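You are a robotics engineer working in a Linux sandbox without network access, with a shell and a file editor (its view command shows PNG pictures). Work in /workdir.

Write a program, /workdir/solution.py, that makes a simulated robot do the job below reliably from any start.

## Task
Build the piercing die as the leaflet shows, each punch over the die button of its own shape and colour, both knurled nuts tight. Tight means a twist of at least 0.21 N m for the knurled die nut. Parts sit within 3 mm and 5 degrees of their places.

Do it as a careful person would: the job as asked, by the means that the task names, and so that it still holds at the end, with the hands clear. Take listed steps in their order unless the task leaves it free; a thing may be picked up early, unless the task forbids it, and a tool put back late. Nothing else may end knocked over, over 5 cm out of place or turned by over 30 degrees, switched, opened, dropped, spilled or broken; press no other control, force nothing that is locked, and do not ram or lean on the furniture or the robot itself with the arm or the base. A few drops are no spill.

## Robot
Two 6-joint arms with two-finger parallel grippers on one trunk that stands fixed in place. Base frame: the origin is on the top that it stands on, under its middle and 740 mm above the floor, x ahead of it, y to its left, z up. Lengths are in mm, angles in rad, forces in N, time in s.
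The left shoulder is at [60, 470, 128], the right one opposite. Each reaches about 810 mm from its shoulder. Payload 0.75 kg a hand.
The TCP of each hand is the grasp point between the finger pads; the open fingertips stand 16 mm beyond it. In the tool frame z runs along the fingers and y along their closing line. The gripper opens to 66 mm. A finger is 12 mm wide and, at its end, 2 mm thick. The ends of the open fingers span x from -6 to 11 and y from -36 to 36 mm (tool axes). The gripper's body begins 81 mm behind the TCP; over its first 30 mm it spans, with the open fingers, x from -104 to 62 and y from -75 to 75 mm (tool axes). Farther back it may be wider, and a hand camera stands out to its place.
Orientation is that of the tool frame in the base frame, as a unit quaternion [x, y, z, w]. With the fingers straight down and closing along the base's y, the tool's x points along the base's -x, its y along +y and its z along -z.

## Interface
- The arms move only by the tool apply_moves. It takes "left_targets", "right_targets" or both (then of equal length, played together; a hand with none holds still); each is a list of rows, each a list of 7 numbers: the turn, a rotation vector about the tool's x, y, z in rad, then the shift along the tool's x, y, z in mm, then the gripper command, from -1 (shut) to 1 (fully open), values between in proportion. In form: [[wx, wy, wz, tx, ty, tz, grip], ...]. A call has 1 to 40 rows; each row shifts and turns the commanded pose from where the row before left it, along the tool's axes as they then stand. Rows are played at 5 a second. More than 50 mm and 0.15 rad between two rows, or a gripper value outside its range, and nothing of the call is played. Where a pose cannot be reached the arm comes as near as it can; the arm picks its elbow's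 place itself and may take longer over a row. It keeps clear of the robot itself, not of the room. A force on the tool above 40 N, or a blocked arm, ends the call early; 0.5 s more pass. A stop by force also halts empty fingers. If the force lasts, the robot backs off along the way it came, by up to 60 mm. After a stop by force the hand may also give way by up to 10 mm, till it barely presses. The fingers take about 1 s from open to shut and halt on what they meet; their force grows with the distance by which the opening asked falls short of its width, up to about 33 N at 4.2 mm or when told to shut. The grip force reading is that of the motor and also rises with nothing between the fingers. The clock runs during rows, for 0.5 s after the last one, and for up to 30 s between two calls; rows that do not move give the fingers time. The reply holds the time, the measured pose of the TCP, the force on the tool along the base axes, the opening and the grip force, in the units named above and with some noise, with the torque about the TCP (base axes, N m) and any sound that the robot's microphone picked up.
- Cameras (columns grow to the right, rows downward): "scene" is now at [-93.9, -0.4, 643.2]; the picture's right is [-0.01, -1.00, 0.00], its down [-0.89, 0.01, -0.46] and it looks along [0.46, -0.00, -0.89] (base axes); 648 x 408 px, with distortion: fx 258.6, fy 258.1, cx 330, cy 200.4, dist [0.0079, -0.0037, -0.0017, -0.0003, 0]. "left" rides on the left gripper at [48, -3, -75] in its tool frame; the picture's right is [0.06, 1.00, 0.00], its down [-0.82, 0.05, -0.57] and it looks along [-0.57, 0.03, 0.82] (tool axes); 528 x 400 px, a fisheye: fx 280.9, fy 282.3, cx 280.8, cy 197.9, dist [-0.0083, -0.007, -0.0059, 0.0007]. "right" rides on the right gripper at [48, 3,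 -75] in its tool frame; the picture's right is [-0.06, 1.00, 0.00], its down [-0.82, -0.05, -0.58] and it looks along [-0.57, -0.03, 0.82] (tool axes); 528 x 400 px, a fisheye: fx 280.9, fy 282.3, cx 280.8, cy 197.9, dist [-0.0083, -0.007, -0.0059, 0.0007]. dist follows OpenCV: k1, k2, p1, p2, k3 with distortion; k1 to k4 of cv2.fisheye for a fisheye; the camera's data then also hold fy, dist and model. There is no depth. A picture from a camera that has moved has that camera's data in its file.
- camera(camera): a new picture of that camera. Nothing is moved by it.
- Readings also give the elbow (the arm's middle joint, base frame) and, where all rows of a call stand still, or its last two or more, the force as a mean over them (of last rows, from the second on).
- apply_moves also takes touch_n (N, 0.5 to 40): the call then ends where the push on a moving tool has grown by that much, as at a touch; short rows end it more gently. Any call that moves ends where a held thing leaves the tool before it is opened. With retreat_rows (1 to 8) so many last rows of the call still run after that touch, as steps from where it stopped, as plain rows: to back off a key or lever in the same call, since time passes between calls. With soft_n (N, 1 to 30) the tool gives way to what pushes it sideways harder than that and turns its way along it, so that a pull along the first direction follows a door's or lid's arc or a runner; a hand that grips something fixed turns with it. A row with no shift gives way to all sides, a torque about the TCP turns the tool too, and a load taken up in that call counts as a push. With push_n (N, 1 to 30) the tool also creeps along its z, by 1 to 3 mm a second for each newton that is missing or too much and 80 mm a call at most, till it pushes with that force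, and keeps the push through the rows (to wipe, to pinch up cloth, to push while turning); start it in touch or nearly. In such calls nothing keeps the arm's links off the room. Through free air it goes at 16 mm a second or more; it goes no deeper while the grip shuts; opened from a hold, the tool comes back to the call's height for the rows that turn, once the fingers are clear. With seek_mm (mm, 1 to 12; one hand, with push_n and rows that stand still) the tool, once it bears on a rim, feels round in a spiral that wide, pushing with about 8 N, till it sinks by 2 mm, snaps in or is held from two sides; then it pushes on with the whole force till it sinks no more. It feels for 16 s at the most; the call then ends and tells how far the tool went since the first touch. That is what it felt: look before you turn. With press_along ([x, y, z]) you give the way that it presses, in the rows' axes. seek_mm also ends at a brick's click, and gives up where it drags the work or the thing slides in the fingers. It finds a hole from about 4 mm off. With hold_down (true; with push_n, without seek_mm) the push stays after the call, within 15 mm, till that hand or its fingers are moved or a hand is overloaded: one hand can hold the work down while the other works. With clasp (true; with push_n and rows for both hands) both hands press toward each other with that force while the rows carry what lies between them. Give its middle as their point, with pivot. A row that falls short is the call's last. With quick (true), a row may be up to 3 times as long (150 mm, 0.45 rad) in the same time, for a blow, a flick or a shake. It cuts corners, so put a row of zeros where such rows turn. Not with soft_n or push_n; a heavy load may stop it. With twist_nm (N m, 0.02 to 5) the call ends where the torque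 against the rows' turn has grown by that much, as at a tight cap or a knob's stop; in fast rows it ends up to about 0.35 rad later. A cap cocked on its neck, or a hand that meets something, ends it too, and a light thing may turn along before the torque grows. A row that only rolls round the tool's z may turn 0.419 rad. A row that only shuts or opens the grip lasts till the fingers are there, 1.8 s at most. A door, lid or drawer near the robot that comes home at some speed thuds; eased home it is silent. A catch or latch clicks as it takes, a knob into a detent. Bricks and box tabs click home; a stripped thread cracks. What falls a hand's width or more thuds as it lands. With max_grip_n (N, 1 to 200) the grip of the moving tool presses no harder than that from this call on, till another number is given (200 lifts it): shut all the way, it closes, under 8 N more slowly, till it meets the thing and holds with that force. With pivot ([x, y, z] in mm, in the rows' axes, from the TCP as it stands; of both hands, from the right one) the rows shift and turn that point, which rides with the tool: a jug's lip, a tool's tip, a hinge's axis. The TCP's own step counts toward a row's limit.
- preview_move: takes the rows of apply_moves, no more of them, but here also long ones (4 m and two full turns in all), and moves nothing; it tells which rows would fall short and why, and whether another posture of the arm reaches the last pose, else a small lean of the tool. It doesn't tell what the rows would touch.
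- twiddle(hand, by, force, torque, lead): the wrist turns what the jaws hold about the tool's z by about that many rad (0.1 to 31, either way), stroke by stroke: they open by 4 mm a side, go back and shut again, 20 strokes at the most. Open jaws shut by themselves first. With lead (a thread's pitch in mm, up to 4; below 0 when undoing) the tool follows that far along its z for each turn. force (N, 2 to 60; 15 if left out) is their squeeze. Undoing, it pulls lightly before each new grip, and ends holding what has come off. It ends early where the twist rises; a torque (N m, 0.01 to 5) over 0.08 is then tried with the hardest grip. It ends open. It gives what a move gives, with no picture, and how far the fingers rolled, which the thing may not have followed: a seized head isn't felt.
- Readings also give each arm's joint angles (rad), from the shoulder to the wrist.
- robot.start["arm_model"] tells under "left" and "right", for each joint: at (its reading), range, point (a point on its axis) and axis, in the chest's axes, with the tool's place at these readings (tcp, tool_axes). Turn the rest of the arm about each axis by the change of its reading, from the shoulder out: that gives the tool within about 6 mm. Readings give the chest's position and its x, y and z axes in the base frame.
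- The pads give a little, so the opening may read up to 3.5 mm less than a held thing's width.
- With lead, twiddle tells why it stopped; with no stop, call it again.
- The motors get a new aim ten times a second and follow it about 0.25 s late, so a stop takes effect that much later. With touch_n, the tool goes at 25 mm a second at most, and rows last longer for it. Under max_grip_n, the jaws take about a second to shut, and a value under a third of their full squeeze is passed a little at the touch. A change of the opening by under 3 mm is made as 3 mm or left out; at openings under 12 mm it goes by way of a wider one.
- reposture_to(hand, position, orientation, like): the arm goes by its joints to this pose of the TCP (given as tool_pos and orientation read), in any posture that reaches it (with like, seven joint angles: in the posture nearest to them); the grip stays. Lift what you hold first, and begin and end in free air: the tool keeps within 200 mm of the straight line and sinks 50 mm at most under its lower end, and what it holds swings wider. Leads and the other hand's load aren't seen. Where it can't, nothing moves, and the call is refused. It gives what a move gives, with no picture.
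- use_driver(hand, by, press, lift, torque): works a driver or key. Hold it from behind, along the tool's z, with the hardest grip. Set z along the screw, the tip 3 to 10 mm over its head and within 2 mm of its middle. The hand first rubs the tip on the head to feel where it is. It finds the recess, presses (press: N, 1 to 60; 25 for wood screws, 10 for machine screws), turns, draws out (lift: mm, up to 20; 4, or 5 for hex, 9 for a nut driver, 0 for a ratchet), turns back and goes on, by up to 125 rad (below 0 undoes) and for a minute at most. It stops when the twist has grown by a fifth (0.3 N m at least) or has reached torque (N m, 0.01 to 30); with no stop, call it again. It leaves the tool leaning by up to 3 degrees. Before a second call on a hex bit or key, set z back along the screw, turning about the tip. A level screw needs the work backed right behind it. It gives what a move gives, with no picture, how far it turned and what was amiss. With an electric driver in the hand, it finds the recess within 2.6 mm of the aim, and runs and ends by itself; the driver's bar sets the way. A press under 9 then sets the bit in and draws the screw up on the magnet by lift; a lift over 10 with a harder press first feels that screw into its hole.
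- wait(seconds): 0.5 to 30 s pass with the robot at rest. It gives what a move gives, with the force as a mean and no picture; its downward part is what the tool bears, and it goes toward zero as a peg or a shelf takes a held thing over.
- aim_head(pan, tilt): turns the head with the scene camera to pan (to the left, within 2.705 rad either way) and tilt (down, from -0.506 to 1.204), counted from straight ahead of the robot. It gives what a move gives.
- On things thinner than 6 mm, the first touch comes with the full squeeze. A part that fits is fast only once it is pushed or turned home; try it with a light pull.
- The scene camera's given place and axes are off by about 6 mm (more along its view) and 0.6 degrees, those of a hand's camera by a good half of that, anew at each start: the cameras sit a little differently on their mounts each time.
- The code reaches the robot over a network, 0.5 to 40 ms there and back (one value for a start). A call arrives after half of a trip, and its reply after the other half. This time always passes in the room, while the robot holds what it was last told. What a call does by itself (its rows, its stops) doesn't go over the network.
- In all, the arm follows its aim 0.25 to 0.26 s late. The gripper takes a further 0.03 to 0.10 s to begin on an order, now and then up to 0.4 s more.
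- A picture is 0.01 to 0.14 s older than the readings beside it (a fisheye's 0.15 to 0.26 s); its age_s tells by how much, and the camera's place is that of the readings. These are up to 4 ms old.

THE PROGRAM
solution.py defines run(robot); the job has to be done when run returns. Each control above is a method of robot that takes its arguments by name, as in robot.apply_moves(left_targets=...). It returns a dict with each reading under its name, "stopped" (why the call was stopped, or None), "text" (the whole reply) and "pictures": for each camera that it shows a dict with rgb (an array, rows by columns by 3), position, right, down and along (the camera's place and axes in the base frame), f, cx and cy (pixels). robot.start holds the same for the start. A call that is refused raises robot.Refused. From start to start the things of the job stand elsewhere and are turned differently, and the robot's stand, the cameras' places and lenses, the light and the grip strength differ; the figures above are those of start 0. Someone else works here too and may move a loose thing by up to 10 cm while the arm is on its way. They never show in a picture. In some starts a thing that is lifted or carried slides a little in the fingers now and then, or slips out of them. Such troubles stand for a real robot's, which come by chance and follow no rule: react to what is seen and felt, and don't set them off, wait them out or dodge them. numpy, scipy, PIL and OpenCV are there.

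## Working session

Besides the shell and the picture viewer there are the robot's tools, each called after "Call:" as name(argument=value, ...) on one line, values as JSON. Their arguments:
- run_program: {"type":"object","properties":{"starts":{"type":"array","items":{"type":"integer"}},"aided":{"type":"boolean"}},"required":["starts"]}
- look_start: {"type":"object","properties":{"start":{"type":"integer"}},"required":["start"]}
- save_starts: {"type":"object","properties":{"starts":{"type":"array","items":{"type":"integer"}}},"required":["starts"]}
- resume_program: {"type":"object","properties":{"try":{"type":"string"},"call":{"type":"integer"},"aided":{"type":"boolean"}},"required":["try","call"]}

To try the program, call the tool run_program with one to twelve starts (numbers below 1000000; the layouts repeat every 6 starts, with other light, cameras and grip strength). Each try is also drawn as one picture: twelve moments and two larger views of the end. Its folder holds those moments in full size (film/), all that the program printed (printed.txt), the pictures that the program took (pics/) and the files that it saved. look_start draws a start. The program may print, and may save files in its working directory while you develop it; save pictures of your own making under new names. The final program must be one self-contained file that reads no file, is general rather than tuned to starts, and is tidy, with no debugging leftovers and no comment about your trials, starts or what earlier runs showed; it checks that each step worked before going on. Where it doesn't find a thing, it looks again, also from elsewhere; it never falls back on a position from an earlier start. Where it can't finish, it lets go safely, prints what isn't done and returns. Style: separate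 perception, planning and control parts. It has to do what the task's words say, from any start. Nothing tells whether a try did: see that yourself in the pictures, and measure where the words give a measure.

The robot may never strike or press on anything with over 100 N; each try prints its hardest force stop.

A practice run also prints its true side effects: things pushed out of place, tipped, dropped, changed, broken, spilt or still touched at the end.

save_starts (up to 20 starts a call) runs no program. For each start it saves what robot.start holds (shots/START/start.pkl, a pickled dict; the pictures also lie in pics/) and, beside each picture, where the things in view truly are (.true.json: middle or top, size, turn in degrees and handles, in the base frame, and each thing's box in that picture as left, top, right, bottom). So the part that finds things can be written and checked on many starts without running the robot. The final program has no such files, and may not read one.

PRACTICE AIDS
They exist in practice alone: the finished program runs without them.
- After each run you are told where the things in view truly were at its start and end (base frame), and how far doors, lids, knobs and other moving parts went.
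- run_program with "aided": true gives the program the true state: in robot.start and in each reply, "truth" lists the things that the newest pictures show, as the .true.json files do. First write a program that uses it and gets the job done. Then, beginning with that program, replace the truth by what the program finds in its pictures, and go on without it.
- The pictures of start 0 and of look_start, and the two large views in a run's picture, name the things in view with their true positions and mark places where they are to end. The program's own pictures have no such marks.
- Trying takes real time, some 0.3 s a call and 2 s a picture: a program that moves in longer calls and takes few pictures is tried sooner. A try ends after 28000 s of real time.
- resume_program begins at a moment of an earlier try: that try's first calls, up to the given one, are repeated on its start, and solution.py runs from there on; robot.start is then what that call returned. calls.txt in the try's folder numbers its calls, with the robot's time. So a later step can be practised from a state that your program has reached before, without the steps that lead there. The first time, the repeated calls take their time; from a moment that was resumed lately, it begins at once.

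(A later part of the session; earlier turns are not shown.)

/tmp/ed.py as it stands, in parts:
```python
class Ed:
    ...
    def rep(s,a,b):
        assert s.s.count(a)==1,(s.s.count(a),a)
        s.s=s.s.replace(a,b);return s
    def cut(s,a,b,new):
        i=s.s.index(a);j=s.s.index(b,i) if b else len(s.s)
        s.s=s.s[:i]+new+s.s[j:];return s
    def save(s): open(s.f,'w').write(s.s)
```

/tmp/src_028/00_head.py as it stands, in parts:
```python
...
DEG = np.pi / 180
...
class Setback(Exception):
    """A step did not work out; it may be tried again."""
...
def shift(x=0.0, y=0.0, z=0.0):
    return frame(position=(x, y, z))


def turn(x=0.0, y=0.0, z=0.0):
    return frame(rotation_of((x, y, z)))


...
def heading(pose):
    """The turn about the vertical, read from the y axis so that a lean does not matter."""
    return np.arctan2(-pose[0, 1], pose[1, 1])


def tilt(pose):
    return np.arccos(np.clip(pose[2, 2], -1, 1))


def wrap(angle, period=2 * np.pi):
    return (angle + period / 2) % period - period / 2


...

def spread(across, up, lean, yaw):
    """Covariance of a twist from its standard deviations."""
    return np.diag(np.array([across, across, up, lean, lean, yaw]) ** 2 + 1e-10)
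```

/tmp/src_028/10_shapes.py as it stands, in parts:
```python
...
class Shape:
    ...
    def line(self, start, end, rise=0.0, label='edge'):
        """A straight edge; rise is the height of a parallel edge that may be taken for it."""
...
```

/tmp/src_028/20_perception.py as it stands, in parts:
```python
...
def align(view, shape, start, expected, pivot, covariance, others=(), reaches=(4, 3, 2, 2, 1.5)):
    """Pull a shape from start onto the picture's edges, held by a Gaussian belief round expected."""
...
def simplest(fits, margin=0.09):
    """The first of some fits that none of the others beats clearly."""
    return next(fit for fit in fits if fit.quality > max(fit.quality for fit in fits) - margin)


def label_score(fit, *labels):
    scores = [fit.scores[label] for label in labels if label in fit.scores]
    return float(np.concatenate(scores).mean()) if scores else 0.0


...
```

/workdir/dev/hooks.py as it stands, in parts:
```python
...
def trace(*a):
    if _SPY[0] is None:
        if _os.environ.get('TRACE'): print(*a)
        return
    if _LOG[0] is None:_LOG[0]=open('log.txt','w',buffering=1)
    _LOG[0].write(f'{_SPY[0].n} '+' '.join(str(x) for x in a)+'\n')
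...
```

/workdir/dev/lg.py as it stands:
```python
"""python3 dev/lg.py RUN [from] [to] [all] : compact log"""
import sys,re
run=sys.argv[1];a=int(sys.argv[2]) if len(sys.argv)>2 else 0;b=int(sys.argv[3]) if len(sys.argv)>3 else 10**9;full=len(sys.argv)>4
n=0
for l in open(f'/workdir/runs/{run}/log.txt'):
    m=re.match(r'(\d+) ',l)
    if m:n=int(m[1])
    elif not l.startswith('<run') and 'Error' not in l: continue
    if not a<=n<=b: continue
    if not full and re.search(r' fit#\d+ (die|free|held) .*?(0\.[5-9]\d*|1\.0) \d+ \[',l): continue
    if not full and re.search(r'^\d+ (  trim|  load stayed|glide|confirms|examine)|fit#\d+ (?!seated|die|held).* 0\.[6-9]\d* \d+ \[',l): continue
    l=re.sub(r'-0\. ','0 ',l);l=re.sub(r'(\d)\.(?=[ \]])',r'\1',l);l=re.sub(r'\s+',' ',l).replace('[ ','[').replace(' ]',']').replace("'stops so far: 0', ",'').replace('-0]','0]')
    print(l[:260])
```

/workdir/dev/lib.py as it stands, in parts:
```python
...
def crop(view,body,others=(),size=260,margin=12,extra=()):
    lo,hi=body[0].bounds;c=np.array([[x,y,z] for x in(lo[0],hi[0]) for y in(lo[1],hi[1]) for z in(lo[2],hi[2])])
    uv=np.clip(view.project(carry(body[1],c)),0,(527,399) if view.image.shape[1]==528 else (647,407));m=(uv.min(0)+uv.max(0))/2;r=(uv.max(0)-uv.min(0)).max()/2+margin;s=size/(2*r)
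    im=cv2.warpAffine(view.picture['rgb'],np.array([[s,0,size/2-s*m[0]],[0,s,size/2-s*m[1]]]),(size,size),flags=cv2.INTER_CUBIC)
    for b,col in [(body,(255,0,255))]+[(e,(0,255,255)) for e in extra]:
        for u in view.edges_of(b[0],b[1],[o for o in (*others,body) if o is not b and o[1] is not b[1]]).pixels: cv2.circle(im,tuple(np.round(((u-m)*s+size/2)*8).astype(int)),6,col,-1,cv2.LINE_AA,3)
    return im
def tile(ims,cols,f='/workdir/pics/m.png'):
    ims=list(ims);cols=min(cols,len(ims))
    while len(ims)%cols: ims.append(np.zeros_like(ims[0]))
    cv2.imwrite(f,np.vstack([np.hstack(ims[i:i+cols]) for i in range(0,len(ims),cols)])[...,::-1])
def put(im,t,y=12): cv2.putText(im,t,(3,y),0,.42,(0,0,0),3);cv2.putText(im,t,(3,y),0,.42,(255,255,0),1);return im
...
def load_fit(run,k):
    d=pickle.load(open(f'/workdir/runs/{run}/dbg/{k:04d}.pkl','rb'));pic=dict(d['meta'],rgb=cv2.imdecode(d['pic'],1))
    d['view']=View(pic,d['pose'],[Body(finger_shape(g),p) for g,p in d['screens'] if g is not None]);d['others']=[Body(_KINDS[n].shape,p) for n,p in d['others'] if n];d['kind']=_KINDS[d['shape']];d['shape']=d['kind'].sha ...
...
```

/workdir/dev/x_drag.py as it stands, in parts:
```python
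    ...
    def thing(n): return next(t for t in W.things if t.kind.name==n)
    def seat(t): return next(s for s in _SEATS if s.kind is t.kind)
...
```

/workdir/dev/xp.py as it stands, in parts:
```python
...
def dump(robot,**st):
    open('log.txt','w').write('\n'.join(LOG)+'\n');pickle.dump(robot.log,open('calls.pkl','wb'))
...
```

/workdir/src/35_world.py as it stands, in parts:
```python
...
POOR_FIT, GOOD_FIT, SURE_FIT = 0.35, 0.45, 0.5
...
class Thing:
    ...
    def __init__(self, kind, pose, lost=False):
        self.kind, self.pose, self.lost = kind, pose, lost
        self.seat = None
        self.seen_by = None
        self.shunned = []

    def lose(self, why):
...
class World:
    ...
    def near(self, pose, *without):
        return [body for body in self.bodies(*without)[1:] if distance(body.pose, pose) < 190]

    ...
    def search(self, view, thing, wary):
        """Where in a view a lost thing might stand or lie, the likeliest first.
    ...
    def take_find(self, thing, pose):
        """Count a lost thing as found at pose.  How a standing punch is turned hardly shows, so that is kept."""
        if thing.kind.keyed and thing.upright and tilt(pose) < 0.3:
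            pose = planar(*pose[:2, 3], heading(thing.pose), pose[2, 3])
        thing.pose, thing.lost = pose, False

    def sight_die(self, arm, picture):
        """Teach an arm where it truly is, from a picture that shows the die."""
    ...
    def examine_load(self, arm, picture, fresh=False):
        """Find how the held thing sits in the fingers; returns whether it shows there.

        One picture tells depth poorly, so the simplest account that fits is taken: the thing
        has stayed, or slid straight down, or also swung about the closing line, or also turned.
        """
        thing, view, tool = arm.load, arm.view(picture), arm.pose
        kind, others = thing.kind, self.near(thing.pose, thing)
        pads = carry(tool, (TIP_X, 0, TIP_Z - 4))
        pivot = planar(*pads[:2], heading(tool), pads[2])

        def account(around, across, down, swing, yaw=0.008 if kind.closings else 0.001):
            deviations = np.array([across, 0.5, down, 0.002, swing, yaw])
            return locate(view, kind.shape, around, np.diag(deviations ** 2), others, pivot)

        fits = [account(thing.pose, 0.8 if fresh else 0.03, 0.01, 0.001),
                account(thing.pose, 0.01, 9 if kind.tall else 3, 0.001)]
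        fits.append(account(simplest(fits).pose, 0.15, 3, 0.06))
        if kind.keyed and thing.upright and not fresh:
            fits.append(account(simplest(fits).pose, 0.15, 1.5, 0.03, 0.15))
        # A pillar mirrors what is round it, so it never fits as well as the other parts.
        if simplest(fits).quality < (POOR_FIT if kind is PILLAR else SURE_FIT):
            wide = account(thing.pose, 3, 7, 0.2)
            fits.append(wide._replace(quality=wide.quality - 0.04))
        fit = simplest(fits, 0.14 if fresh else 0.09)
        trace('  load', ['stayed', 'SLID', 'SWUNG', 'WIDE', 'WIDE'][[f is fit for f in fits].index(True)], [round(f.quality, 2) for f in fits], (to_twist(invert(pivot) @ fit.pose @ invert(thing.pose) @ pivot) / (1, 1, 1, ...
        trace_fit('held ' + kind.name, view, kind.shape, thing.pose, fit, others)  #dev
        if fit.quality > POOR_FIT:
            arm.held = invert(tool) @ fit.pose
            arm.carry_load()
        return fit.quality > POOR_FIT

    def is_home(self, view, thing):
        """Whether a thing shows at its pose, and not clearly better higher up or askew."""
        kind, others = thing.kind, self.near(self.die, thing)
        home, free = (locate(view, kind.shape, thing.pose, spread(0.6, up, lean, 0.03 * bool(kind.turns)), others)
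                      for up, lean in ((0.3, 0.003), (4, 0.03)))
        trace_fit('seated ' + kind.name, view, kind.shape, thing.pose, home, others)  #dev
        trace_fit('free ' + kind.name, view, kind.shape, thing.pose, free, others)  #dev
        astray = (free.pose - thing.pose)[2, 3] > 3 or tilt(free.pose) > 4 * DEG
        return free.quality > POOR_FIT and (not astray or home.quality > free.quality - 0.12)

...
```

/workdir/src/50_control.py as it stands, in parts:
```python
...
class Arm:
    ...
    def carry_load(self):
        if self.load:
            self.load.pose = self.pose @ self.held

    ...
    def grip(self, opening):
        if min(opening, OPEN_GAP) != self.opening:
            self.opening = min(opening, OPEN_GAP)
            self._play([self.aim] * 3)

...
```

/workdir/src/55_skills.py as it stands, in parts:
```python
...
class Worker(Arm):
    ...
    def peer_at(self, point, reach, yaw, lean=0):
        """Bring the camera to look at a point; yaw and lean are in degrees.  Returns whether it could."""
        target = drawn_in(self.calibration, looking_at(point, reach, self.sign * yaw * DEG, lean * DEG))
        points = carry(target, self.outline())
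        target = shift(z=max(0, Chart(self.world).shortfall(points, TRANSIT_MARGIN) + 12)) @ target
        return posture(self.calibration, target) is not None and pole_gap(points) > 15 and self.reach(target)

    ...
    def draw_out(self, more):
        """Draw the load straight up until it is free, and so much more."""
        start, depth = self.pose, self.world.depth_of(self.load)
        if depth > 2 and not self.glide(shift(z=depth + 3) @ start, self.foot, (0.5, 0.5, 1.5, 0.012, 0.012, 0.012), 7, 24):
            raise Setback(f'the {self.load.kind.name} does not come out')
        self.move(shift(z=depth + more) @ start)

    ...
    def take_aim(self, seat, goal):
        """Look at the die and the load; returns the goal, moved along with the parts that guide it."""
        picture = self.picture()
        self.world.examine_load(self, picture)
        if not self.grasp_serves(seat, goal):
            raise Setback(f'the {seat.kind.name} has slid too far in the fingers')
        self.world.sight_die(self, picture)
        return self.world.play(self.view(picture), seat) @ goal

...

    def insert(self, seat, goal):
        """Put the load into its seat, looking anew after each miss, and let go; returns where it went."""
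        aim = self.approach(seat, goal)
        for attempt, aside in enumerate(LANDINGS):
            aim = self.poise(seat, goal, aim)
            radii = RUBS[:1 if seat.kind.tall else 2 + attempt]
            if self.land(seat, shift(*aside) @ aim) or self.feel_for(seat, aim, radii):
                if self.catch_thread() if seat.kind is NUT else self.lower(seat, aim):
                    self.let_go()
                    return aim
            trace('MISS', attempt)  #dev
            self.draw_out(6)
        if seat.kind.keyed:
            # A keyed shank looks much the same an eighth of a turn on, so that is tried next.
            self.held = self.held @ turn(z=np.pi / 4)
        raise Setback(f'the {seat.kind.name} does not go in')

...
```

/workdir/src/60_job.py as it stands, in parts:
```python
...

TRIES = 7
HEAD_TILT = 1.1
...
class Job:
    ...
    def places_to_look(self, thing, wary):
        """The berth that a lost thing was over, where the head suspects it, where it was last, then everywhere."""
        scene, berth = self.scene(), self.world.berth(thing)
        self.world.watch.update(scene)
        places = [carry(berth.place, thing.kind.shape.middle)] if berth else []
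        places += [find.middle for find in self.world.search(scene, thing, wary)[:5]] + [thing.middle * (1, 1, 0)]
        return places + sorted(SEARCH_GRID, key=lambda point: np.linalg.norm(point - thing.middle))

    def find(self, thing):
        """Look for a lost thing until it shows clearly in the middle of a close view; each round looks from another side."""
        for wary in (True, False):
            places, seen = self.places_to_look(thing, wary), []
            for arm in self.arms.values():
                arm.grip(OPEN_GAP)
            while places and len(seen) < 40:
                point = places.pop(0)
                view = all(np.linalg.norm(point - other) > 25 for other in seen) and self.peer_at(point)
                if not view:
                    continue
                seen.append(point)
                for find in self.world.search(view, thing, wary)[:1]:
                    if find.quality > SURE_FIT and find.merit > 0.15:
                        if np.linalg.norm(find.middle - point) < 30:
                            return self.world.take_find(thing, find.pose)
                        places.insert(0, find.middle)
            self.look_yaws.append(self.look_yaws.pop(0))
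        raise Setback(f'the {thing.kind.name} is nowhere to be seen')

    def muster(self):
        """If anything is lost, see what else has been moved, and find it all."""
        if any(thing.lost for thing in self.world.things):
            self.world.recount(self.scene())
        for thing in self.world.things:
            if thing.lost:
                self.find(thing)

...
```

```bash
cd /workdir; python3 dev/lg.py 029_start24 2131 2290 | grep -E "search cross punch \[" | cut -c1-170 | head -12; cat dev/t_search.py | head -40; ls runs/029_start24/pics | grep -E "^21[34].*png"
```

```text
2139 search cross punch [-4 -73 10] t85 m0.52 q0.84; [-4 -73 10] t85 m0.52 q0.82; [-11 -85 25] t0 m0.42 q0.56; [-4 -78 10] t86 m0.40 q0.63; 
2144 search cross punch [-6 -73 10] t86 m0.51 q0.84; [-6 -73 10] t86 m0.51 q0.83; [-6 -78 10] t86 m0.26 q0.42; [2 -88 25] t0 m0.26 q0.33; 
2149 search cross punch [-5 -73 10] t86 m0.47 q0.79; [-5 -73 10] t86 m0.47 q0.78; [-5 -77 10] t86 m0.21 q0.35; [-6 -78 10] t86 m0.19 q0.32; 
2214 search cross punch [-4 -73 10] t85 m0.50 q0.80; [-4 -73 10] t85 m0.49 q0.78; [-11 -85 25] t0 m0.48 q0.65; [-4 -78 10] t86 m0.39 q0.62; 
2217 search cross punch [496 -411 25] t0 m0.25 q0.51; [496 -258 25] t0 m0.19 q0.35; [516 -262 25] t0 m0.17 q0.33; [518 -265 10] t85 m0.16 q0.38; 
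2224 search cross punch [515 -466 25] t0 m0.27 q0.47; [445 -263 25] t0 m0.20 q0.35; [479 -446 10] t86 m0.19 q0.39; [479 -447 10] t85 m0.18 q0.37; 
2230 search cross punch [498 -371 25] t0 m0.16 q0.31; [519 -375 10] t85 m0.12 q0.32; [518 -370 10] t85 m0.11 q0.29; [517 -370 10] t85 m0.10 q0.27; 
2235 search cross punch [439 -377 25] t0 m0.19 q0.34; [398 -372 25] t0 m0.17 q0.33; [424 -373 10] t86 m0.15 q0.35; [425 -373 10] t86 m0.14 q0.33; 
2253 search cross punch [479 -20 25] t0 m0.22 q0.39; [495 -24 10] t86 m0.19 q0.51; [493 -24 10] t85 m0.19 q0.51; [494 -26 10] t85 m0.17 q0.46; 
2266 search cross punch [380 -17 25] t0 m0.24 q0.43; [422 -36 10] t86 m0.21 q0.46; [423 -31 10] t85 m0.19 q0.41; 
2275 search cross punch [479 100 25] t0 m0.24 q0.42; [492 96 10] t85 m0.18 q0.49; [494 95 10] t86 m0.18 q0.49; [519 90 10] t85 m0.18 q0.40; 
2278 search cross punch [383 101 25] t0 m0.23 q0.40; [430 83 10] t86 m0.18 q0.39; [429 82 10] t85 m0.18 q0.38; 
"""replay the searches of a run: python3 dev/t_search.py RUN [first fit, last fit]"""
import sys,os,re,glob;sys.path.insert(0,'/workdir/dev')
from lib import *
run=sys.argv[1];lo,hi=(int(sys.argv[2]),int(sys.argv[3])) if len(sys.argv)>2 else (0,9999)
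cks=sorted(int(f.split('_')[-1][:-4]) for f in glob.glob(f'/workdir/runs/{run}/ck_*.pkl'));done=set();ims=[]
for l in open(f'/workdir/runs/{run}/log.txt'):
    if ' TRUE ' in l: true=l.strip()[:110]
    m=re.match(r'(\d+) fit#(\d+) (search|berth) ([a-z ]+?) \d',l)
    if not m or not lo<=int(m[2])<=hi or m[1] in done: continue
    done.add(m[1]);job=load_job(run,max(c for c in cks if c<int(m[1])));W=job.world;d=load_fit(run,int(m[2]))
    ts=[t for t in W.things if t.kind.name==m[4] and not t.seat];t=next((t for t in ts if t.lost),ts[0]);t.lost=True
    t0=time.time();fs=W.search(d['view'],t,False)
    print(m[1],m[2],m[4],'scene' if d['view'].image.shape[1]>600 else 'hand ',len(W.supports(t)),f'{time.time()-t0:.0f}s',*(f'{f.middle.round()} t{tilt(f.pose)/DEG:.0f} m{f.merit:.2f} q{f.quality:.2f};' for f in fs[:3]),flush=True)
    if fs: ims.append(put(crop(d['view'],Body(t.kind.shape,fs[0].pose),W.near(fs[0].pose),200,25),f'{m[2]} m{fs[0].merit:.2f} q{fs[0].quality:.2f}'))
if ims: tile(ims,8)
```

```bash
cd /workdir; cat > /tmp/e.py <<'E'
import sys;sys.path.insert(0,'/workdir/dev')
from ed import Ed
e=Ed('60_job.py')
e.cut('''    def find(self, thing):''','''    def muster(self):''','''    def scour(self, thing, wary):
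        """Look from place to place; returns the first clear find at a place that was to be looked at, or None."""
        places, seen, screened = self.places_to_look(thing, wary), [], []
        while places and len(seen) < 40:
            point = places.pop(0)
            if is_near(point, seen, 25):
                continue
            view = self.peer_at(point)
            (seen if view else screened).append(point)
            for find in self.world.search(view, thing, wary)[:1] if view else ():
                if find.quality > SURE_FIT and find.merit > 0.15:
                    if is_near(find.middle, [point, *screened], 30):
                        return find
                    places.insert(0, find.middle)
        return None

    def find(self, thing):
        """Look for a lost thing with the hands' cameras; each round looks from another side."""
        for arm in self.arms.values():
            arm.grip(OPEN_GAP)
        for wary in (True, False):
            find = self.scour(thing, wary)
            if find:
                return self.world.take_find(thing, find.pose)
            self.look_yaws.append(self.look_yaws.pop(0))
        raise Setback(f'the {thing.kind.name} is nowhere to be seen')

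''')
e.rep('TRIES = 7','TRIES = 10')
e.save()
Ed('00_head.py').rep('''def spread(across''','''def is_near(point, others, limit):
    return any(np.linalg.norm(point - other) < limit for other in others)


def spread(across''').save()
e=Ed('35_world.py')
e.rep('''        self.seat = None
        self.seen_by = None
        self.shunned = []
''','''        self.seat = self.seen_by = None
        self.spin_known = True
        self.shunned = []
''')
e.rep("        thing.pose, thing.lost = pose, False\n\n    def sight_die","        thing.pose, thing.lost, thing.spin_known = pose, False, False\n\n    def sight_die")
e.save()
e=Ed('55_skills.py')
e.cut('''            self.draw_out(6)
        if seat.kind.keyed:''','''        raise Setback(f'the {seat.kind.name} does not go in')''','''            self.draw_out(6)
            if seat.kind.keyed and attempt and not self.load.spin_known:
                self.guess_spin()
        self.load.spin_known = False
''')
e.rep('''    def insert(self, seat, goal):''','''    def guess_spin(self):
        """How a keyed shank is turned hardly shows under its head, so the next of a spread of turns is assumed."""
        spin = heading(self.hold @ self.held)
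        self.held = self.held @ turn(z=wrap(spin + 34 * DEG, np.pi / 2) - spin)
        self.carry_load()

    def insert(self, seat, goal):''')
e.save()
E
python3 /tmp/e.py; python3 dev/lg.py 029_start24 1070 1165 all | cut -c1-170 | grep -vE "trim|guide|fit#.* die" | head -40; cat dev/x_drop2.py
```

```text
1070 leg diamond punch left final 0.2 [243.4 0 58 0 0 0.4] 
1074 fit#185 diamond punch 0.67 156 [0.2 -1.1 0.1 0 0 0] 
1076 fit#186 diamond punch 0.62 185 [-0.1 -0.1 0 0 0 0] 
1080 fit#187 diamond punch 0.62 196 [-0.2 0 -0.2 0.1 0 0] 
1084 grasp [-0.73 0.53 -0.5] [0.1 -0.1 0] lead [-2 11 -1 10 0 -11] F [-3 7 3] 
1086 gap 20.6 
1087 load stayed [0.64, 0.51, 0.64] [1.3 -0.3 0 0 0 0] 
1087 fit#188 held diamond punch 0.64 191 [1.3 -0.3 0 0 0 0] 
1091 load stayed [0.63, 0.63, 0.65, 0.68] [0 0.1 0 0 0 0] 
1091 fit#189 held diamond punch 0.63 191 [0.1 0 0 0 0 0] 
1096 load stayed [0.63, 0.63, 0.64, 0.69] [0 0 0 0 0 0] 
1096 fit#192 held diamond punch 0.63 190 [0 0 0 0 0 0] 
1119 lined [0.13 0.44 3.19] [0.2 -0.1 0.6] lead [-4 7 -6 11 5 -8] F [0 4 0] 
1124 sunk [0.2 -0.31 -1.13] [0.6 0 0.6] lead [-4 22 -4 11 7 -8] F [0 5 6] 
1125 rubbed 1.5 
1125 sunk [0.22 -0.31 -1.33] [0.7 -0.2 0.1] lead [-6 22 -4 15 8 -3] F [0 5 9] 
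1125 MISS 0 
1131 load stayed [0.6, 0.6, 0.62, 0.67] [0 0 0 0 0 0] 
1131 fit#195 held diamond punch 0.6 190 [0 0 0 0 0 0] 
1153 lined [-0.29 -0.4 3.25] [0.4 -0.8 0.2] lead [-6 8 -10 13 10 -12] F [-1 0 0] 
1158 sunk [0.38 -0.17 -1.31] [1.1 -0.8 0.1] lead [-6 24 -8 15 9 -12] F [-1 6 3] 
1159 rubbed 1.5 
1160 sunk [0.2 -0.7 -1.36] [1.1 -0.6 -0.5] lead [-5 24 -4 12 7 1] F [1 -3 12] 
1160 MISS 1 
1165 load stayed [0.64, 0.64, 0.63, 0.7] [0 0 0 0 0 0] 
1165 fit#198 held diamond punch 0.64 191 [0 0 0 0 0 0] 
_DROPPED=set();_RNG=np.random.default_rng(int.from_bytes(_os.urandom(2),'big'))
_P_DROP={'pillar':.6,'button':0,'stripper':0,'spring':0,'plate':0,'punch':.8,'shoe':0,'nut':0}
_ONLY=globals().get('_ONLY')
_follow=Arm.follow;_reach=Worker.reach;_IN=[False]
def _reach2(self,target):
    _IN[0]=True
    try: return _reach(self,target)
    finally: _IN[0]=False
def _follow2(self,poses):
    t=self.load
    if _IN[0] and t and id(t) not in _DROPPED and (not _ONLY or any(o in t.kind.name for o in _ONLY)):
        _DROPPED.add(id(t));k=int(_RNG.integers(3,9))
        if _RNG.random()>_P_DROP[t.kind.name.split()[-1]]: return _follow(self,poses)
        _follow(self,poses[:k])
        trace('SABOTAGE',t.kind.name,k,show(t.pose))
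        self.robot.apply_moves(**{self.side+'_targets':[[0,0,0,0,0,0,min(1,2*(self.gap+6)/66-1)]]*3})
        self._play([self.aim]*3)
    _follow(self,poses)
Arm.follow=_follow2;Worker.reach=_reach2
_find=Job.find
def _find2(self,thing):
    key={'pillar':'die pillar','spring':'pillar spring','nut':'nut','stripper':'stripper','punch plate':'punch plate','top shoe':'shoe'}.get(thing.kind.name) or thing.kind.name.replace(' b',' die b').replace(' p',' piercing p')
    self.scene()
    trace('TRUE',[(t['centre'],t['yaw'],t['tilt']) for t in _SPY[0].truth or () if key in t['name']],'die',show(self.world.die))
    _find(self,thing)
    trace('FOUND',thing.kind.name,thing.middle.round(),round(tilt(thing.pose)/DEG),show(thing.pose))
Job.find=_find2
```

```bash
cd /workdir; cat > dev/t_spin.py <<'E'
import sys,re;sys.path.insert(0,'/workdir/dev')
from lib import *
ims=[]
for run in sys.argv[1:]:
    last=-99;L=open(f'/workdir/runs/{run}/log.txt').read().split('\n')
    for i,l in enumerate(L):
        m=re.match(r'(\d+) fit#(\d+) held (diamond|cross) punch',l)
        if not m: continue
        nxt=next((x for x in L[i+1:] if re.search('MISS|HOME|held|SETB',x)),'')
        if not any('lined' in x for x in L[i+1:L.index(nxt,i)]): continue
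        if int(m[1])-last<110 and 'MISS' in nxt: continue
        last=int(m[1]);d=load_fit(run,int(m[2]));sc=[]
        for a in np.arange(-45,45,7.5):
            p=d['fit']@turn(z=a*DEG);f=align(d['view'],d['shape'],p,p,p@shift(z=45),spread(.2,.3,.01,.02),d['others'],(2,1.5));sc.append(label_score(f,'shank'))
        print(run[-2:],m[1],m[3][:4],'MISS' if 'MISS' in nxt else 'in  ',len(f.scores.get('shank',())),(np.array(sc)*100).round().astype(int),-45+7.5*np.argmax(sc))
        ims.append(put(crop(d['view'],Body(d['shape'],d['fit']),d['others'],200,5),f'{m[1]} {nxt.split()[1]}'))
tile(ims[:21],7)
E
python3 dev/t_spin.py 029_start24 029_start29 029_start27 028_start30 028_start31 028_start32 028_start33
```

```text
24 1096 diam MISS 77 [26 29 47 40 48 55 59 77 79 46 46 36] 15.0
24 1231 diam MISS 77 [30 35 46 38 54 49 62 79 61 46 41 28] 7.5
24 1410 diam MISS 71 [42 50 52 44 47 42 41 45 32 34 27 44] -30.0
24 1550 diam MISS 82 [40 56 55 38 43 37 34 52 30 41 32 32] -37.5
24 1707 diam MISS 81 [41 30 26 34 44 45 46 51 62 57 38 37] 15.0
24 1843 diam MISS 82 [25 25 25 27 50 45 40 36 51 38 32 34] 15.0
24 2010 diam MISS 77 [29 31 25 40 39 40 56 58 39 43 47 36] 7.5
24 2046 diam in   76 [40 32 44 44 40 42 82 49 39 31 36 40] 0.0
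29 1155 diam in   69 [39 38 44 41 55 58 91 57 44 45 39 34] 0.0
29 1358 cros in   143 [69 51 46 56 51 58 76 53 52 58 53 62] 0.0
27 878 diam MISS 75 [45 39 37 43 39 47 56 58 46 44 47 50] 7.5
27 993 diam MISS 95 [47 46 53 48 31 52 65 91 61 42 43 42] 7.5
27 1024 diam in   95 [44 49 49 33 52 63 94 67 39 40 41 51] 0.0
27 1136 cros MISS 164 [56 65 55 40 41 50 55 69 65 39 41 49] 7.5
27 1245 cros in   145 [61 64 41 45 45 54 61 67 42 47 44 56] 7.5
30 940 diam in   77 [31 36 36 51 56 62 77 61 45 45 21 23] 0.0
30 1017 cros in   154 [52 41 25 29 48 52 61 46 26 31 48 46] 0.0
31 1035 diam in   100 [32 50 37 38 37 53 85 59 44 13 31 32] 0.0
31 1114 cros in   182 [42 44 39 26 41 53 50 50 38 24 40 49] -7.5
32 1029 diam in   91 [38 45 45 37 48 51 84 62 49 50 45 42] 0.0
32 1146 cros in   175 [66 58 48 47 43 47 74 54 45 47 42 45] 0.0
33 1272 diam in   78 [31 27 38 47 63 56 86 59 36 36 34 28] 0.0
33 1340 cros in   166 [52 44 39 39 33 39 64 43 40 33 33 37] 0.0
```

View /workdir/pics/m.png

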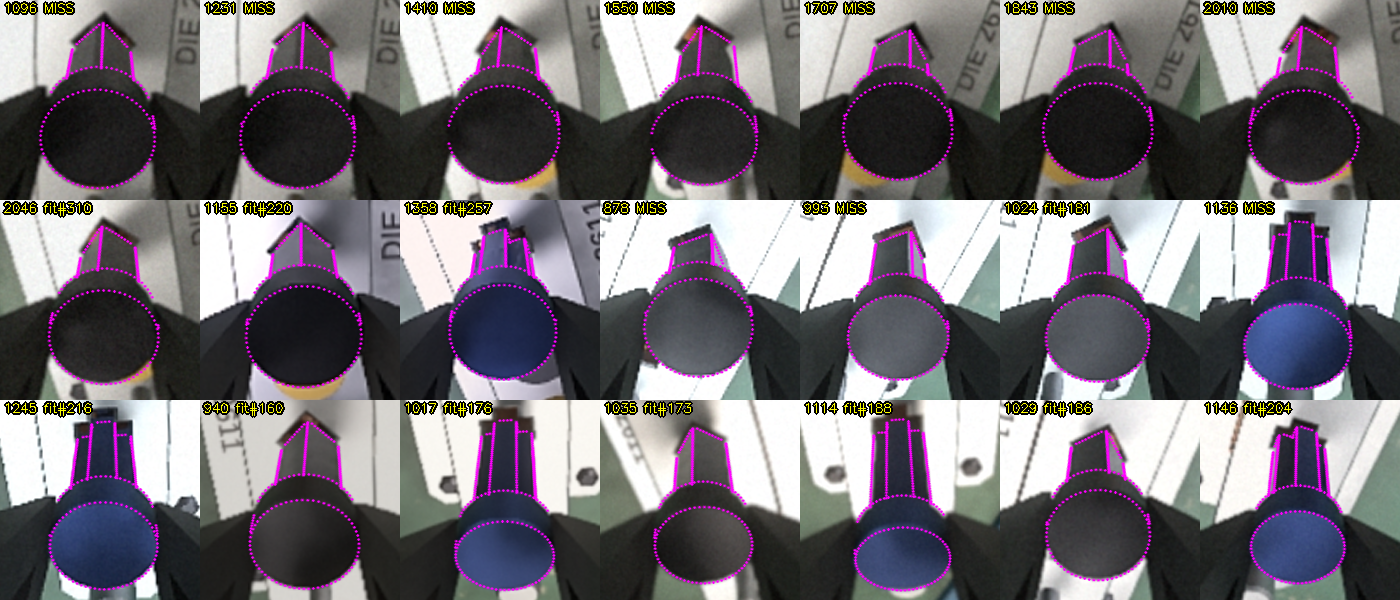

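```bash
cd /workdir; cat > dev/t_spin2.py <<'E'
import sys,re,glob,os;sys.path.insert(0,'/workdir/dev')
from lib import *
from multiprocessing import Pool
SP=np.arange(-45,45,3)
def one(run):
    cv2.setNumThreads(1)
    L=open(f'/workdir/runs/{run}/log.txt').read().split('\n');G=[];cur=None
    for i,l in enumerate(L):
        if re.match(r'\d+ gap ',l): cur=dict(run=run,pics=[],res=[]);G.append(cur)
        m=re.match(r'(\d+) fit#(\d+) held (diamond|cross) punch',l)
        if cur and re.search('MISS|HOME',l): cur['res'].append(('M' if 'MISS' in l else 'H',len(cur['pics'])))
        if not m or len(cur['pics'])>=5: continue
        d=load_fit(run,int(m[2]))
        if tilt(d['fit'])>0.3: continue
        sc=[];sq=[]
        for a in SP:
            p=d['fit']@turn(z=a*DEG);f=align(d['view'],d['shape'],p,p,p@shift(z=45),spread(.2,.3,.01,.005),d['others'],(2,1.5));sc.append(label_score(f,'shank'));sq.append(f.quality)
        cur['kind']=m[3];cur['pics'].append((int(m[1]),np.array(sc),np.array(sq)))
    return [g for g in G if g['pics'] and g['res']]
if __name__=='__main__':
    runs=[os.path.basename(r) for r in sorted(glob.glob('/workdir/runs/02[3-9]_start*')) if os.path.exists(r+'/log.txt')]
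    with Pool(2) as p: R=sum(p.map(one,runs),[])
    pickle.dump(R,open('/tmp/spin.pkl','wb'))
    for g in R:
        S=np.mean([p[1] for p in g['pics'][1:3]],0);S=gaussian_filter1d(S,0.8,mode='wrap')
        print(g['run'][:3],g['run'][-2:],g['pics'][0][0],g['kind'][:4],''.join(r[0] for r in g['res']),[int(SP[gaussian_filter1d(p[1],.8,mode='wrap').argmax()]) for p in g['pics']],'| two:',SP[S.argmax()],round(S.max(),2),'gain',round(S.max()-S[15],2))
E
OMP_NUM_THREADS=1 python3 dev/t_spin2.py
```

```text
025 17 912 diam H [-3, 0, 0, -45] | two: 0 0.84 gain 0.0
025 17 981 cros H [-3, 3, 3, -45] | two: 3 0.7 gain 0.01
025 18 887 diam H [-42, 0, 0, -45] | two: 0 0.73 gain 0.0
025 18 951 cros H [-3, 0, 0, -45] | two: 0 0.67 gain 0.0
025 20 1062 diam H [-3, 0, 0, -45] | two: 0 0.77 gain 0.0
025 20 1133 cros H [0, 0, 0, -45] | two: 0 0.6 gain 0.0
026 21 1081 diam MMH [24, 12, 15, 12, 0] | two: 15 0.69 gain 0.31
026 21 1229 cros H [0, 3, 3, -45] | two: 3 0.66 gain 0.01
026 22 1243 diam H [-30, 0, 0, -45] | two: 0 0.84 gain 0.0
026 22 1321 cros H [-3, 0, 0, -45] | two: 0 0.73 gain 0.0
026 23 915 diam H [0, 0, 0, -45] | two: 0 0.77 gain 0.0
028 30 926 diam H [15, 0, 0, -45] | two: 0 0.7 gain 0.0
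028 30 1003 cros H [0, 0, 0, -45] | two: 0 0.6 gain 0.0
028 31 1021 diam H [42, 0, 0, -45] | two: 0 0.72 gain 0.0
028 31 1100 cros H [0, -6, -6, -45] | two: -6 0.53 gain 0.01
028 32 1015 diam H [0, 0, 0, -45] | two: 0 0.8 gain 0.0
028 32 1094 cros MH [0, 0, 0, 0, -45] | two: 0 0.69 gain 0.0
028 33 1258 diam H [33, 0, 0, -45] | two: 0 0.78 gain 0.0
028 33 1325 cros H [0, 0, 0, -45] | two: 0 0.6 gain 0.0
028 34 976 diam H [3, 0, 0, -45] | two: 0 0.82 gain 0.0
028 34 1045 cros H [0, 0, 3, -45] | two: 3 0.57 gain 0.0
028 35 995 diam H [-3, 0, 0, -45] | two: 0 0.86 gain 0.0
028 35 1066 cros H [3, 0, 0, -45] | two: 0 0.69 gain 0.0
029 24 1087 diam MMMMMMMM [12, 12, 12, 12, 12] | two: 12 0.76 gain 0.17
029 24 1401 diam MMMMMMMM [-36, -36, -33, -27, -33] | two: -36 0.66 gain 0.24
029 24 1698 diam MMMMMM [18, 18, 18, 18, 18] | two: 18 0.66 gain 0.17
029 24 1996 diam MH [3, 3, 0, 3, 0] | two: 0 0.62 gain 0.0
029 27 864 diam MMMMH [-30, 6, 6, 3, 6] | two: 6 0.72 gain 0.16
029 27 1127 cros MMMH [12, 12, 9, 6, 6] | two: 9 0.7 gain 0.13
029 29 1146 diam H [0, 0, 0, -45] | two: 0 0.83 gain 0.0
029 29 1349 cros H [0, 0, 0, -45] | two: 0 0.67 gain 0.0
```

```bash
cd /workdir; grep -n "spin_known\|guess_spin" src/*.py; cat > /tmp/e.py <<'E'
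import sys;sys.path.insert(0,'/workdir/dev')
from ed import Ed
e=Ed('35_world.py')
e.rep("        self.spin_known = True\n","")
e.rep("thing.pose, thing.lost, thing.spin_known = pose, False, False","thing.pose, thing.lost = pose, False")
e.rep("""        if kind.keyed and thing.upright and not fresh:
            fits.append(account(simplest(fits).pose, 0.15, 1.5, 0.03, 0.15))
""","")
e.rep("has stayed, or slid straight down, or also swung about the closing line, or also turned.","has stayed, or slid straight down, or also swung about the closing line.")
e.rep("""        def account(around, across, down, swing, yaw=0.008 if kind.closings else 0.001):
            deviations = np.array([across, 0.5, down, 0.002, swing, yaw])
""","""        def account(around, across, down, swing):
            deviations = np.array([across, 0.5, down, 0.002, swing, 0.008 if kind.closings else 0.001])
""")
e.rep("['stayed', 'SLID', 'SWUNG', 'WIDE', 'WIDE']","['stayed', 'SLID', 'SWUNG', 'WIDE']")
e.rep('''    def is_home(self, view, thing):''','''    def examine_shank(self, arm, picture):
        """Find how a held punch is turned about its axis; its shank shows that against the bright die."""
        thing, view = arm.load, arm.view(picture)
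        spins, others = wrap(np.arange(0, 90, 3) * DEG, np.pi / 2), self.near(thing.pose, thing)
        fits = [align(view, thing.kind.shape, pose, pose, pose @ shift(z=45), spread(0.2, 0.3, 0.01, 0.005), others, (2, 1.5))
                for pose in (thing.pose @ turn(z=spin) for spin in spins)]
        scores = gaussian_filter1d([label_score(fit, 'shank') for fit in fits], 0.8, mode='wrap')
        trace('  spin', round(spins[scores.argmax()] / DEG), round(scores.max(), 2), round(scores.max() - scores[0], 2))  #dev
        if scores.max() > scores[0] + 0.03 + 0.1 * abs(spins[scores.argmax()]):
            arm.held = arm.held @ turn(z=spins[scores.argmax()])
            arm.carry_load()

    def is_home(self, view, thing):''')
e.save()
e=Ed('55_skills.py')
e.cut('    def guess_spin(self):','    def insert(self','')
e.rep("""            if seat.kind.keyed and attempt and not self.load.spin_known:
                self.guess_spin()
        self.load.spin_known = False
""","")
e.rep("""        self.world.examine_load(self, picture)
        if not self.grasp_serves""","""        if self.world.examine_load(self, picture) and seat.kind.keyed:
            self.world.examine_shank(self, picture)
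        if not self.grasp_serves""")
e.save()
E
python3 /tmp/e.py; grep -n "spin_known\|guess_spin" src/*.py; cat dev/build.py; cat dev/hooks.py
```

```text
src/35_world.py:21:        self.spin_known = True
src/35_world.py:160:        thing.pose, thing.lost, thing.spin_known = pose, False, False
src/55_skills.py:304:    def guess_spin(self):
src/55_skills.py:322:            if seat.kind.keyed and attempt and not self.load.spin_known:
src/55_skills.py:323:                self.guess_spin()
src/55_skills.py:324:        self.load.spin_known = False
"""python3 dev/build.py final | dev [RUN CALL] [stop=NAME] [extra=FILE]"""
import sys,glob
a=[x for x in sys.argv[1:] if '=' not in x];o=dict(x.split('=') for x in sys.argv[1:] if '=' in x)
src='\n\n\n'.join(open(f).read().strip('\n') for f in sorted(glob.glob('/workdir/src/*.py')))+'\n'
if a[0]=='final': src=''.join(l for l in src.splitlines(True) if not l.rstrip().endswith('#dev'))
else:
    src+=open('/workdir/dev/hooks.py').read()+f"\nRESUME={repr(f'/workdir/runs/{a[1]}/ck_{a[2]}.pkl') if len(a)>1 else None}\nSTOP_AT={o.get('stop')!r}\n"
    if 'extra' in o: src+=open(o['extra']).read()
compile(src,'s','exec');open(o.get('out','/workdir/solution.py'),'w').write(src)

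# ---- dev hooks
import pickle as _pk, time as _tm, os as _os, traceback as _tb
np.set_printoptions(precision=2,suppress=True,linewidth=200)
_SAID=set();_LOG=[None];_SPY=[None];_T0=_tm.time();_NF=[0]
def show(M): return np.r_[M[:3,3],np.degrees(vector_of(M[:3,:3]))].round(1)
class Spy:
    def __init__(s,robot,n=0): s._r=robot;s.start=robot.start;s.Refused=robot.Refused;s.n=n;s.truth=None;s.t=0
    def __getattr__(s,k):
        f=getattr(s._r,k)
        def g(**a):
            try: r=f(**a)
            except s.Refused as e: trace('REFUSED',k,e);raise
            s.n+=1;s.truth=r.get('truth',s.truth);s.t=r.get('time_s',s.t)
            if k=='preview_move' and 'every row' not in r['text']: trace('preview',r['text'][:200])
            return r
        return g
def trace(*a):
    if _SPY[0] is None:
        if _os.environ.get('TRACE'): print(*a)
        return
    if _LOG[0] is None:_LOG[0]=open('log.txt','w',buffering=1)
    _LOG[0].write(f'{_SPY[0].n} '+' '.join(str(x) for x in a)+'\n')
def tell(r): return [l for l in r['text'].splitlines() if not any(l.startswith(k) for k in('time_s','left_','right_','chest','head pan','left joints','right joints','truth'))]
def trace_arm(a,tag,target,point):
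    trace(tag,carry(a.pose,point)-carry(target,point),np.degrees(vector_of(a.pose[:3,:3]@target[:3,:3].T)).round(1),'lead',((a.aim-a.joints)*1e3).round().astype(int),'F',np.round(a.reply[a.side+'_force']).astype(int))
def trace_fit(tag,view,shape,expected,fit,others):
    if _SPY[0] is None: return
    _NF[0]+=1;d=to_twist(frame(fit.pose[:3,:3]@expected[:3,:3].T,carry(fit.pose,shape.middle)-carry(expected,shape.middle)));d[3:]/=DEG
    trace(f'fit#{_NF[0]}',tag,round(fit.quality,2),fit.count,d.round(1))
    _os.makedirs('dbg',exist_ok=True)
    _pk.dump(dict(tag=tag,pic=cv2.imencode('.png',view.picture['rgb'])[1],meta={k:v for k,v in view.picture.items() if k!='rgb'},pose=view.pose,expected=expected,fit=fit.pose,q=fit.quality,shape=_name(shape),screens=[(getattr(b.shape,'gap',None),b.pose) for b in view.screens],others=[(_name(b.shape),b.pose) for b in others],n=_SPY[0].n),open(f'dbg/{_NF[0]:04d}.pkl','wb'))
_KINDS={k.name:k for k in [BASE,RACK,*STOCK]};_SEATS=[s for ss in STEPS for s in ss]
def _name(shape): return next((n for n,k in _KINDS.items() if k.shape is shape),None)
_fs=finger_shape
def finger_shape(gap):
    s=_fs(gap);s.gap=gap;return s
class _P(_pk.Pickler):
    def persistent_id(s,o):
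        if isinstance(o,Spy): return ('robot',)
        if isinstance(o,type) and globals().get(o.__name__) is o: return ('g',o.__name__)
        if isinstance(o,Kind): return ('k',o.name)
        if isinstance(o,Seat): return ('s',[i for i,x in enumerate(_SEATS) if x is o][0])
class _U(_pk.Unpickler):
    def persistent_load(s,p): return _SPY[0] if p[0]=='robot' else globals()[p[1]] if p[0]=='g' else _KINDS[p[1]] if p[0]=='k' else _SEATS[p[1]]
def checkpoint(job,name):
    if _SPY[0] is None: return
    for t in _SPY[0].truth or ():
        if t['centre'][2]>24 and abs(t['centre'][0]-job.world.die[0,3])<25 and abs(t['centre'][1]-job.world.die[1,3])<110 and t['name'] not in _SAID: _SAID.add(t['name']);trace('TRUTH',t['name'],t['centre'],t['foot_top_z'],t['yaw'],t['tilt'])
    trace('CHECKPOINT',name,f'robot {_SPY[0].t:.0f}s real {_tm.time()-_T0:.0f}s');_P(open(f'ck_{_SPY[0].n}.pkl','wb')).dump(job)
    if STOP_AT and name.startswith(STOP_AT): raise KeyboardInterrupt
_run=run
def run(robot):
    try:
        if RESUME:
            _SPY[0]=Spy(robot,int(RESUME.split('_')[-1][:-4]));job=_U(open(RESUME,'rb')).load();RESUMED(job)
        else:
            _SPY[0]=Spy(robot);_run(_SPY[0])
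    except KeyboardInterrupt: pass
    except Exception: trace(_tb.format_exc());print(_tb.format_exc()[-400:])
    trace('END',f'robot {_SPY[0].t:.0f}s real {_tm.time()-_T0:.0f}s');print('END',_SPY[0].n,f'{_tm.time()-_T0:.0f}s')
def RESUMED(job): job.build();job.finish()
def trace_nut(a,tag,truth=False):
    if _SPY[0] is None: return
    t=''
    if truth and _SPY[0].truth is not None:
        a.picture();p=carry(a.pose,TIPS);t=[(t['name'][-4:],t['centre'],t['foot_top_z'],t['yaw'],t['tilt']) for t in _SPY[0].truth or () if 'nut' in t['name'] and abs(t['centre'][1]-p[1])<30 or 'shoe' in t['name']]
    trace(tag,carry(a.pose,TIPS).round(1),'roll',a.joints[5].round(2),'lag',round((a.aim-a.joints)[5]*1e3),'twist',round(a.twist,2),'F',np.round(a.reply[a.side+'_force']).astype(int),a.gap,[l for l in tell(a.reply) if 'stops so far' not in l] or '',t)
```

Call:
save_starts(starts=[2001,2002,2003,2004,2005,2006,2007,2008,2009,2010,2011,2012,2013,2014,2015,2016,2017,2018,2019,2020])

```text
shots/2001: start.pkl, pics/000_scene.true.json, pics/000_right.true.json, pics/000_left.true.json
shots/2002: start.pkl, pics/000_scene.true.json, pics/000_right.true.json, pics/000_left.true.json
shots/2003: start.pkl, pics/000_scene.true.json, pics/000_right.true.json, pics/000_left.true.json
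shots/2004: start.pkl, pics/000_scene.true.json, pics/000_right.true.json, pics/000_left.true.json
shots/2005: start.pkl, pics/000_scene.true.json, pics/000_right.true.json, pics/000_left.true.json
shots/2006: start.pkl, pics/000_scene.true.json, pics/000_right.true.json, pics/000_left.true.json
shots/2007: start.pkl, pics/000_scene.true.json, pics/000_right.true.json, pics/000_left.true.json
shots/2008: start.pkl, pics/000_scene.true.json, pics/000_right.true.json, pics/000_left.true.json
shots/2009: start.pkl, pics/000_scene.true.json, pics/000_right.true.json, pics/000_left.true.json
shots/2010: start.pkl, pics/000_scene.true.json, pics/000_right.true.json, pics/000_left.true.json
shots/2011: start.pkl, pics/000_scene.true.json, pics/000_right.true.json, pics/000_left.true.json
shots/2012: start.pkl, pics/000_scene.true.json, pics/000_right.true.json, pics/000_left.true.json
shots/2013: start.pkl, pics/000_scene.true.json, pics/000_right.true.json, pics/000_left.true.json
shots/2014: start.pkl, pics/000_scene.true.json, pics/000_right.true.json, pics/000_left.true.json
shots/2015: start.pkl, pics/000_scene.true.json, pics/000_right.true.json, pics/000_left.true.json
shots/2016: start.pkl, pics/000_scene.true.json, pics/000_right.true.json, pics/000_left.true.json
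shots/2017: start.pkl, pics/000_scene.true.json, pics/000_right.true.json, pics/000_left.true.json
shots/2018: start.pkl, pics/000_scene.true.json, pics/000_right.true.json, pics/000_left.true.json
shots/2019: start.pkl, pics/000_scene.true.json, pics/000_right.true.json, pics/000_left.true.json
shots/2020: start.pkl, pics/000_scene.true.json, pics/000_right.true.json, pics/000_left.true.json
```

Call:
save_starts(starts=[2021,2022,2023,2024,2025,2026,2027,2028,2029,2030,2031,2032,2033,2034,2035,2036,2037,2038,2039,2040])

```text
shots/2021: start.pkl, pics/000_scene.true.json, pics/000_right.true.json, pics/000_left.true.json
shots/2022: start.pkl, pics/000_scene.true.json, pics/000_right.true.json, pics/000_left.true.json
shots/2023: start.pkl, pics/000_scene.true.json, pics/000_right.true.json, pics/000_left.true.json
shots/2024: start.pkl, pics/000_scene.true.json, pics/000_right.true.json, pics/000_left.true.json
shots/2025: start.pkl, pics/000_scene.true.json, pics/000_right.true.json, pics/000_left.true.json
shots/2026: start.pkl, pics/000_scene.true.json, pics/000_right.true.json, pics/000_left.true.json
shots/2027: start.pkl, pics/000_scene.true.json, pics/000_right.true.json, pics/000_left.true.json
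shots/2028: start.pkl, pics/000_scene.true.json, pics/000_right.true.json, pics/000_left.true.json
shots/2029: start.pkl, pics/000_scene.true.json, pics/000_right.true.json, pics/000_left.true.json
shots/2030: start.pkl, pics/000_scene.true.json, pics/000_right.true.json, pics/000_left.true.json
shots/2031: start.pkl, pics/000_scene.true.json, pics/000_right.true.json, pics/000_left.true.json
shots/2032: start.pkl, pics/000_scene.true.json, pics/000_right.true.json, pics/000_left.true.json
shots/2033: start.pkl, pics/000_scene.true.json, pics/000_right.true.json, pics/000_left.true.json
shots/2034: start.pkl, pics/000_scene.true.json, pics/000_right.true.json, pics/000_left.true.json
shots/2035: start.pkl, pics/000_scene.true.json, pics/000_right.true.json, pics/000_left.true.json
shots/2036: start.pkl, pics/000_scene.true.json, pics/000_right.true.json, pics/000_left.true.json
shots/2037: start.pkl, pics/000_scene.true.json, pics/000_right.true.json, pics/000_left.true.json
shots/2038: start.pkl, pics/000_scene.true.json, pics/000_right.true.json, pics/000_left.true.json
shots/2039: start.pkl, pics/000_scene.true.json, pics/000_right.true.json, pics/000_left.true.json
shots/2040: start.pkl, pics/000_scene.true.json, pics/000_right.true.json, pics/000_left.true.json
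```

Call:
save_starts(starts=[2041,2042,2043,2044,2045,2046,2047,2048,2049,2050,2051,2052,2053,2054,2055,2056,2057,2058,2059,2060])

```text
shots/2041: start.pkl, pics/000_scene.true.json, pics/000_right.true.json, pics/000_left.true.json
shots/2042: start.pkl, pics/000_scene.true.json, pics/000_right.true.json, pics/000_left.true.json
shots/2043: start.pkl, pics/000_scene.true.json, pics/000_right.true.json, pics/000_left.true.json
shots/2044: start.pkl, pics/000_scene.true.json, pics/000_right.true.json, pics/000_left.true.json
shots/2045: start.pkl, pics/000_scene.true.json, pics/000_right.true.json, pics/000_left.true.json
shots/2046: start.pkl, pics/000_scene.true.json, pics/000_right.true.json, pics/000_left.true.json
shots/2047: start.pkl, pics/000_scene.true.json, pics/000_right.true.json, pics/000_left.true.json
shots/2048: start.pkl, pics/000_scene.true.json, pics/000_right.true.json, pics/000_left.true.json
shots/2049: start.pkl, pics/000_scene.true.json, pics/000_right.true.json, pics/000_left.true.json
shots/2050: start.pkl, pics/000_scene.true.json, pics/000_right.true.json, pics/000_left.true.json
shots/2051: start.pkl, pics/000_scene.true.json, pics/000_right.true.json, pics/000_left.true.json
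shots/2052: start.pkl, pics/000_scene.true.json, pics/000_right.true.json, pics/000_left.true.json
shots/2053: start.pkl, pics/000_scene.true.json, pics/000_right.true.json, pics/000_left.true.json
shots/2054: start.pkl, pics/000_scene.true.json, pics/000_right.true.json, pics/000_left.true.json
shots/2055: start.pkl, pics/000_scene.true.json, pics/000_right.true.json, pics/000_left.true.json
shots/2056: start.pkl, pics/000_scene.true.json, pics/000_right.true.json, pics/000_left.true.json
shots/2057: start.pkl, pics/000_scene.true.json, pics/000_right.true.json, pics/000_left.true.json
shots/2058: start.pkl, pics/000_scene.true.json, pics/000_right.true.json, pics/000_left.true.json
shots/2059: start.pkl, pics/000_scene.true.json, pics/000_right.true.json, pics/000_left.true.json
shots/2060: start.pkl, pics/000_scene.true.json, pics/000_right.true.json, pics/000_left.true.json
```

Call:
save_starts(starts=[2061,2062,2063,2064,2065,2066,2067,2068,2069,2070,2071,2072,2073,2074,2075,2076,2077,2078,2079,2080])

```text
shots/2061: start.pkl, pics/000_scene.true.json, pics/000_right.true.json, pics/000_left.true.json
shots/2062: start.pkl, pics/000_scene.true.json, pics/000_right.true.json, pics/000_left.true.json
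shots/2063: start.pkl, pics/000_scene.true.json, pics/000_right.true.json, pics/000_left.true.json
shots/2064: start.pkl, pics/000_scene.true.json, pics/000_right.true.json, pics/000_left.true.json
shots/2065: start.pkl, pics/000_scene.true.json, pics/000_right.true.json, pics/000_left.true.json
shots/2066: start.pkl, pics/000_scene.true.json, pics/000_right.true.json, pics/000_left.true.json
shots/2067: start.pkl, pics/000_scene.true.json, pics/000_right.true.json, pics/000_left.true.json
shots/2068: start.pkl, pics/000_scene.true.json, pics/000_right.true.json, pics/000_left.true.json
shots/2069: start.pkl, pics/000_scene.true.json, pics/000_right.true.json, pics/000_left.true.json
shots/2070: start.pkl, pics/000_scene.true.json, pics/000_right.true.json, pics/000_left.true.json
shots/2071: start.pkl, pics/000_scene.true.json, pics/000_right.true.json, pics/000_left.true.json
shots/2072: start.pkl, pics/000_scene.true.json, pics/000_right.true.json, pics/000_left.true.json
shots/2073: start.pkl, pics/000_scene.true.json, pics/000_right.true.json, pics/000_left.true.json
shots/2074: start.pkl, pics/000_scene.true.json, pics/000_right.true.json, pics/000_left.true.json
shots/2075: start.pkl, pics/000_scene.true.json, pics/000_right.true.json, pics/000_left.true.json
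shots/2076: start.pkl, pics/000_scene.true.json, pics/000_right.true.json, pics/000_left.true.json
shots/2077: start.pkl, pics/000_scene.true.json, pics/000_right.true.json, pics/000_left.true.json
shots/2078: start.pkl, pics/000_scene.true.json, pics/000_right.true.json, pics/000_left.true.json
shots/2079: start.pkl, pics/000_scene.true.json, pics/000_right.true.json, pics/000_left.true.json
shots/2080: start.pkl, pics/000_scene.true.json, pics/000_right.true.json, pics/000_left.true.json
```

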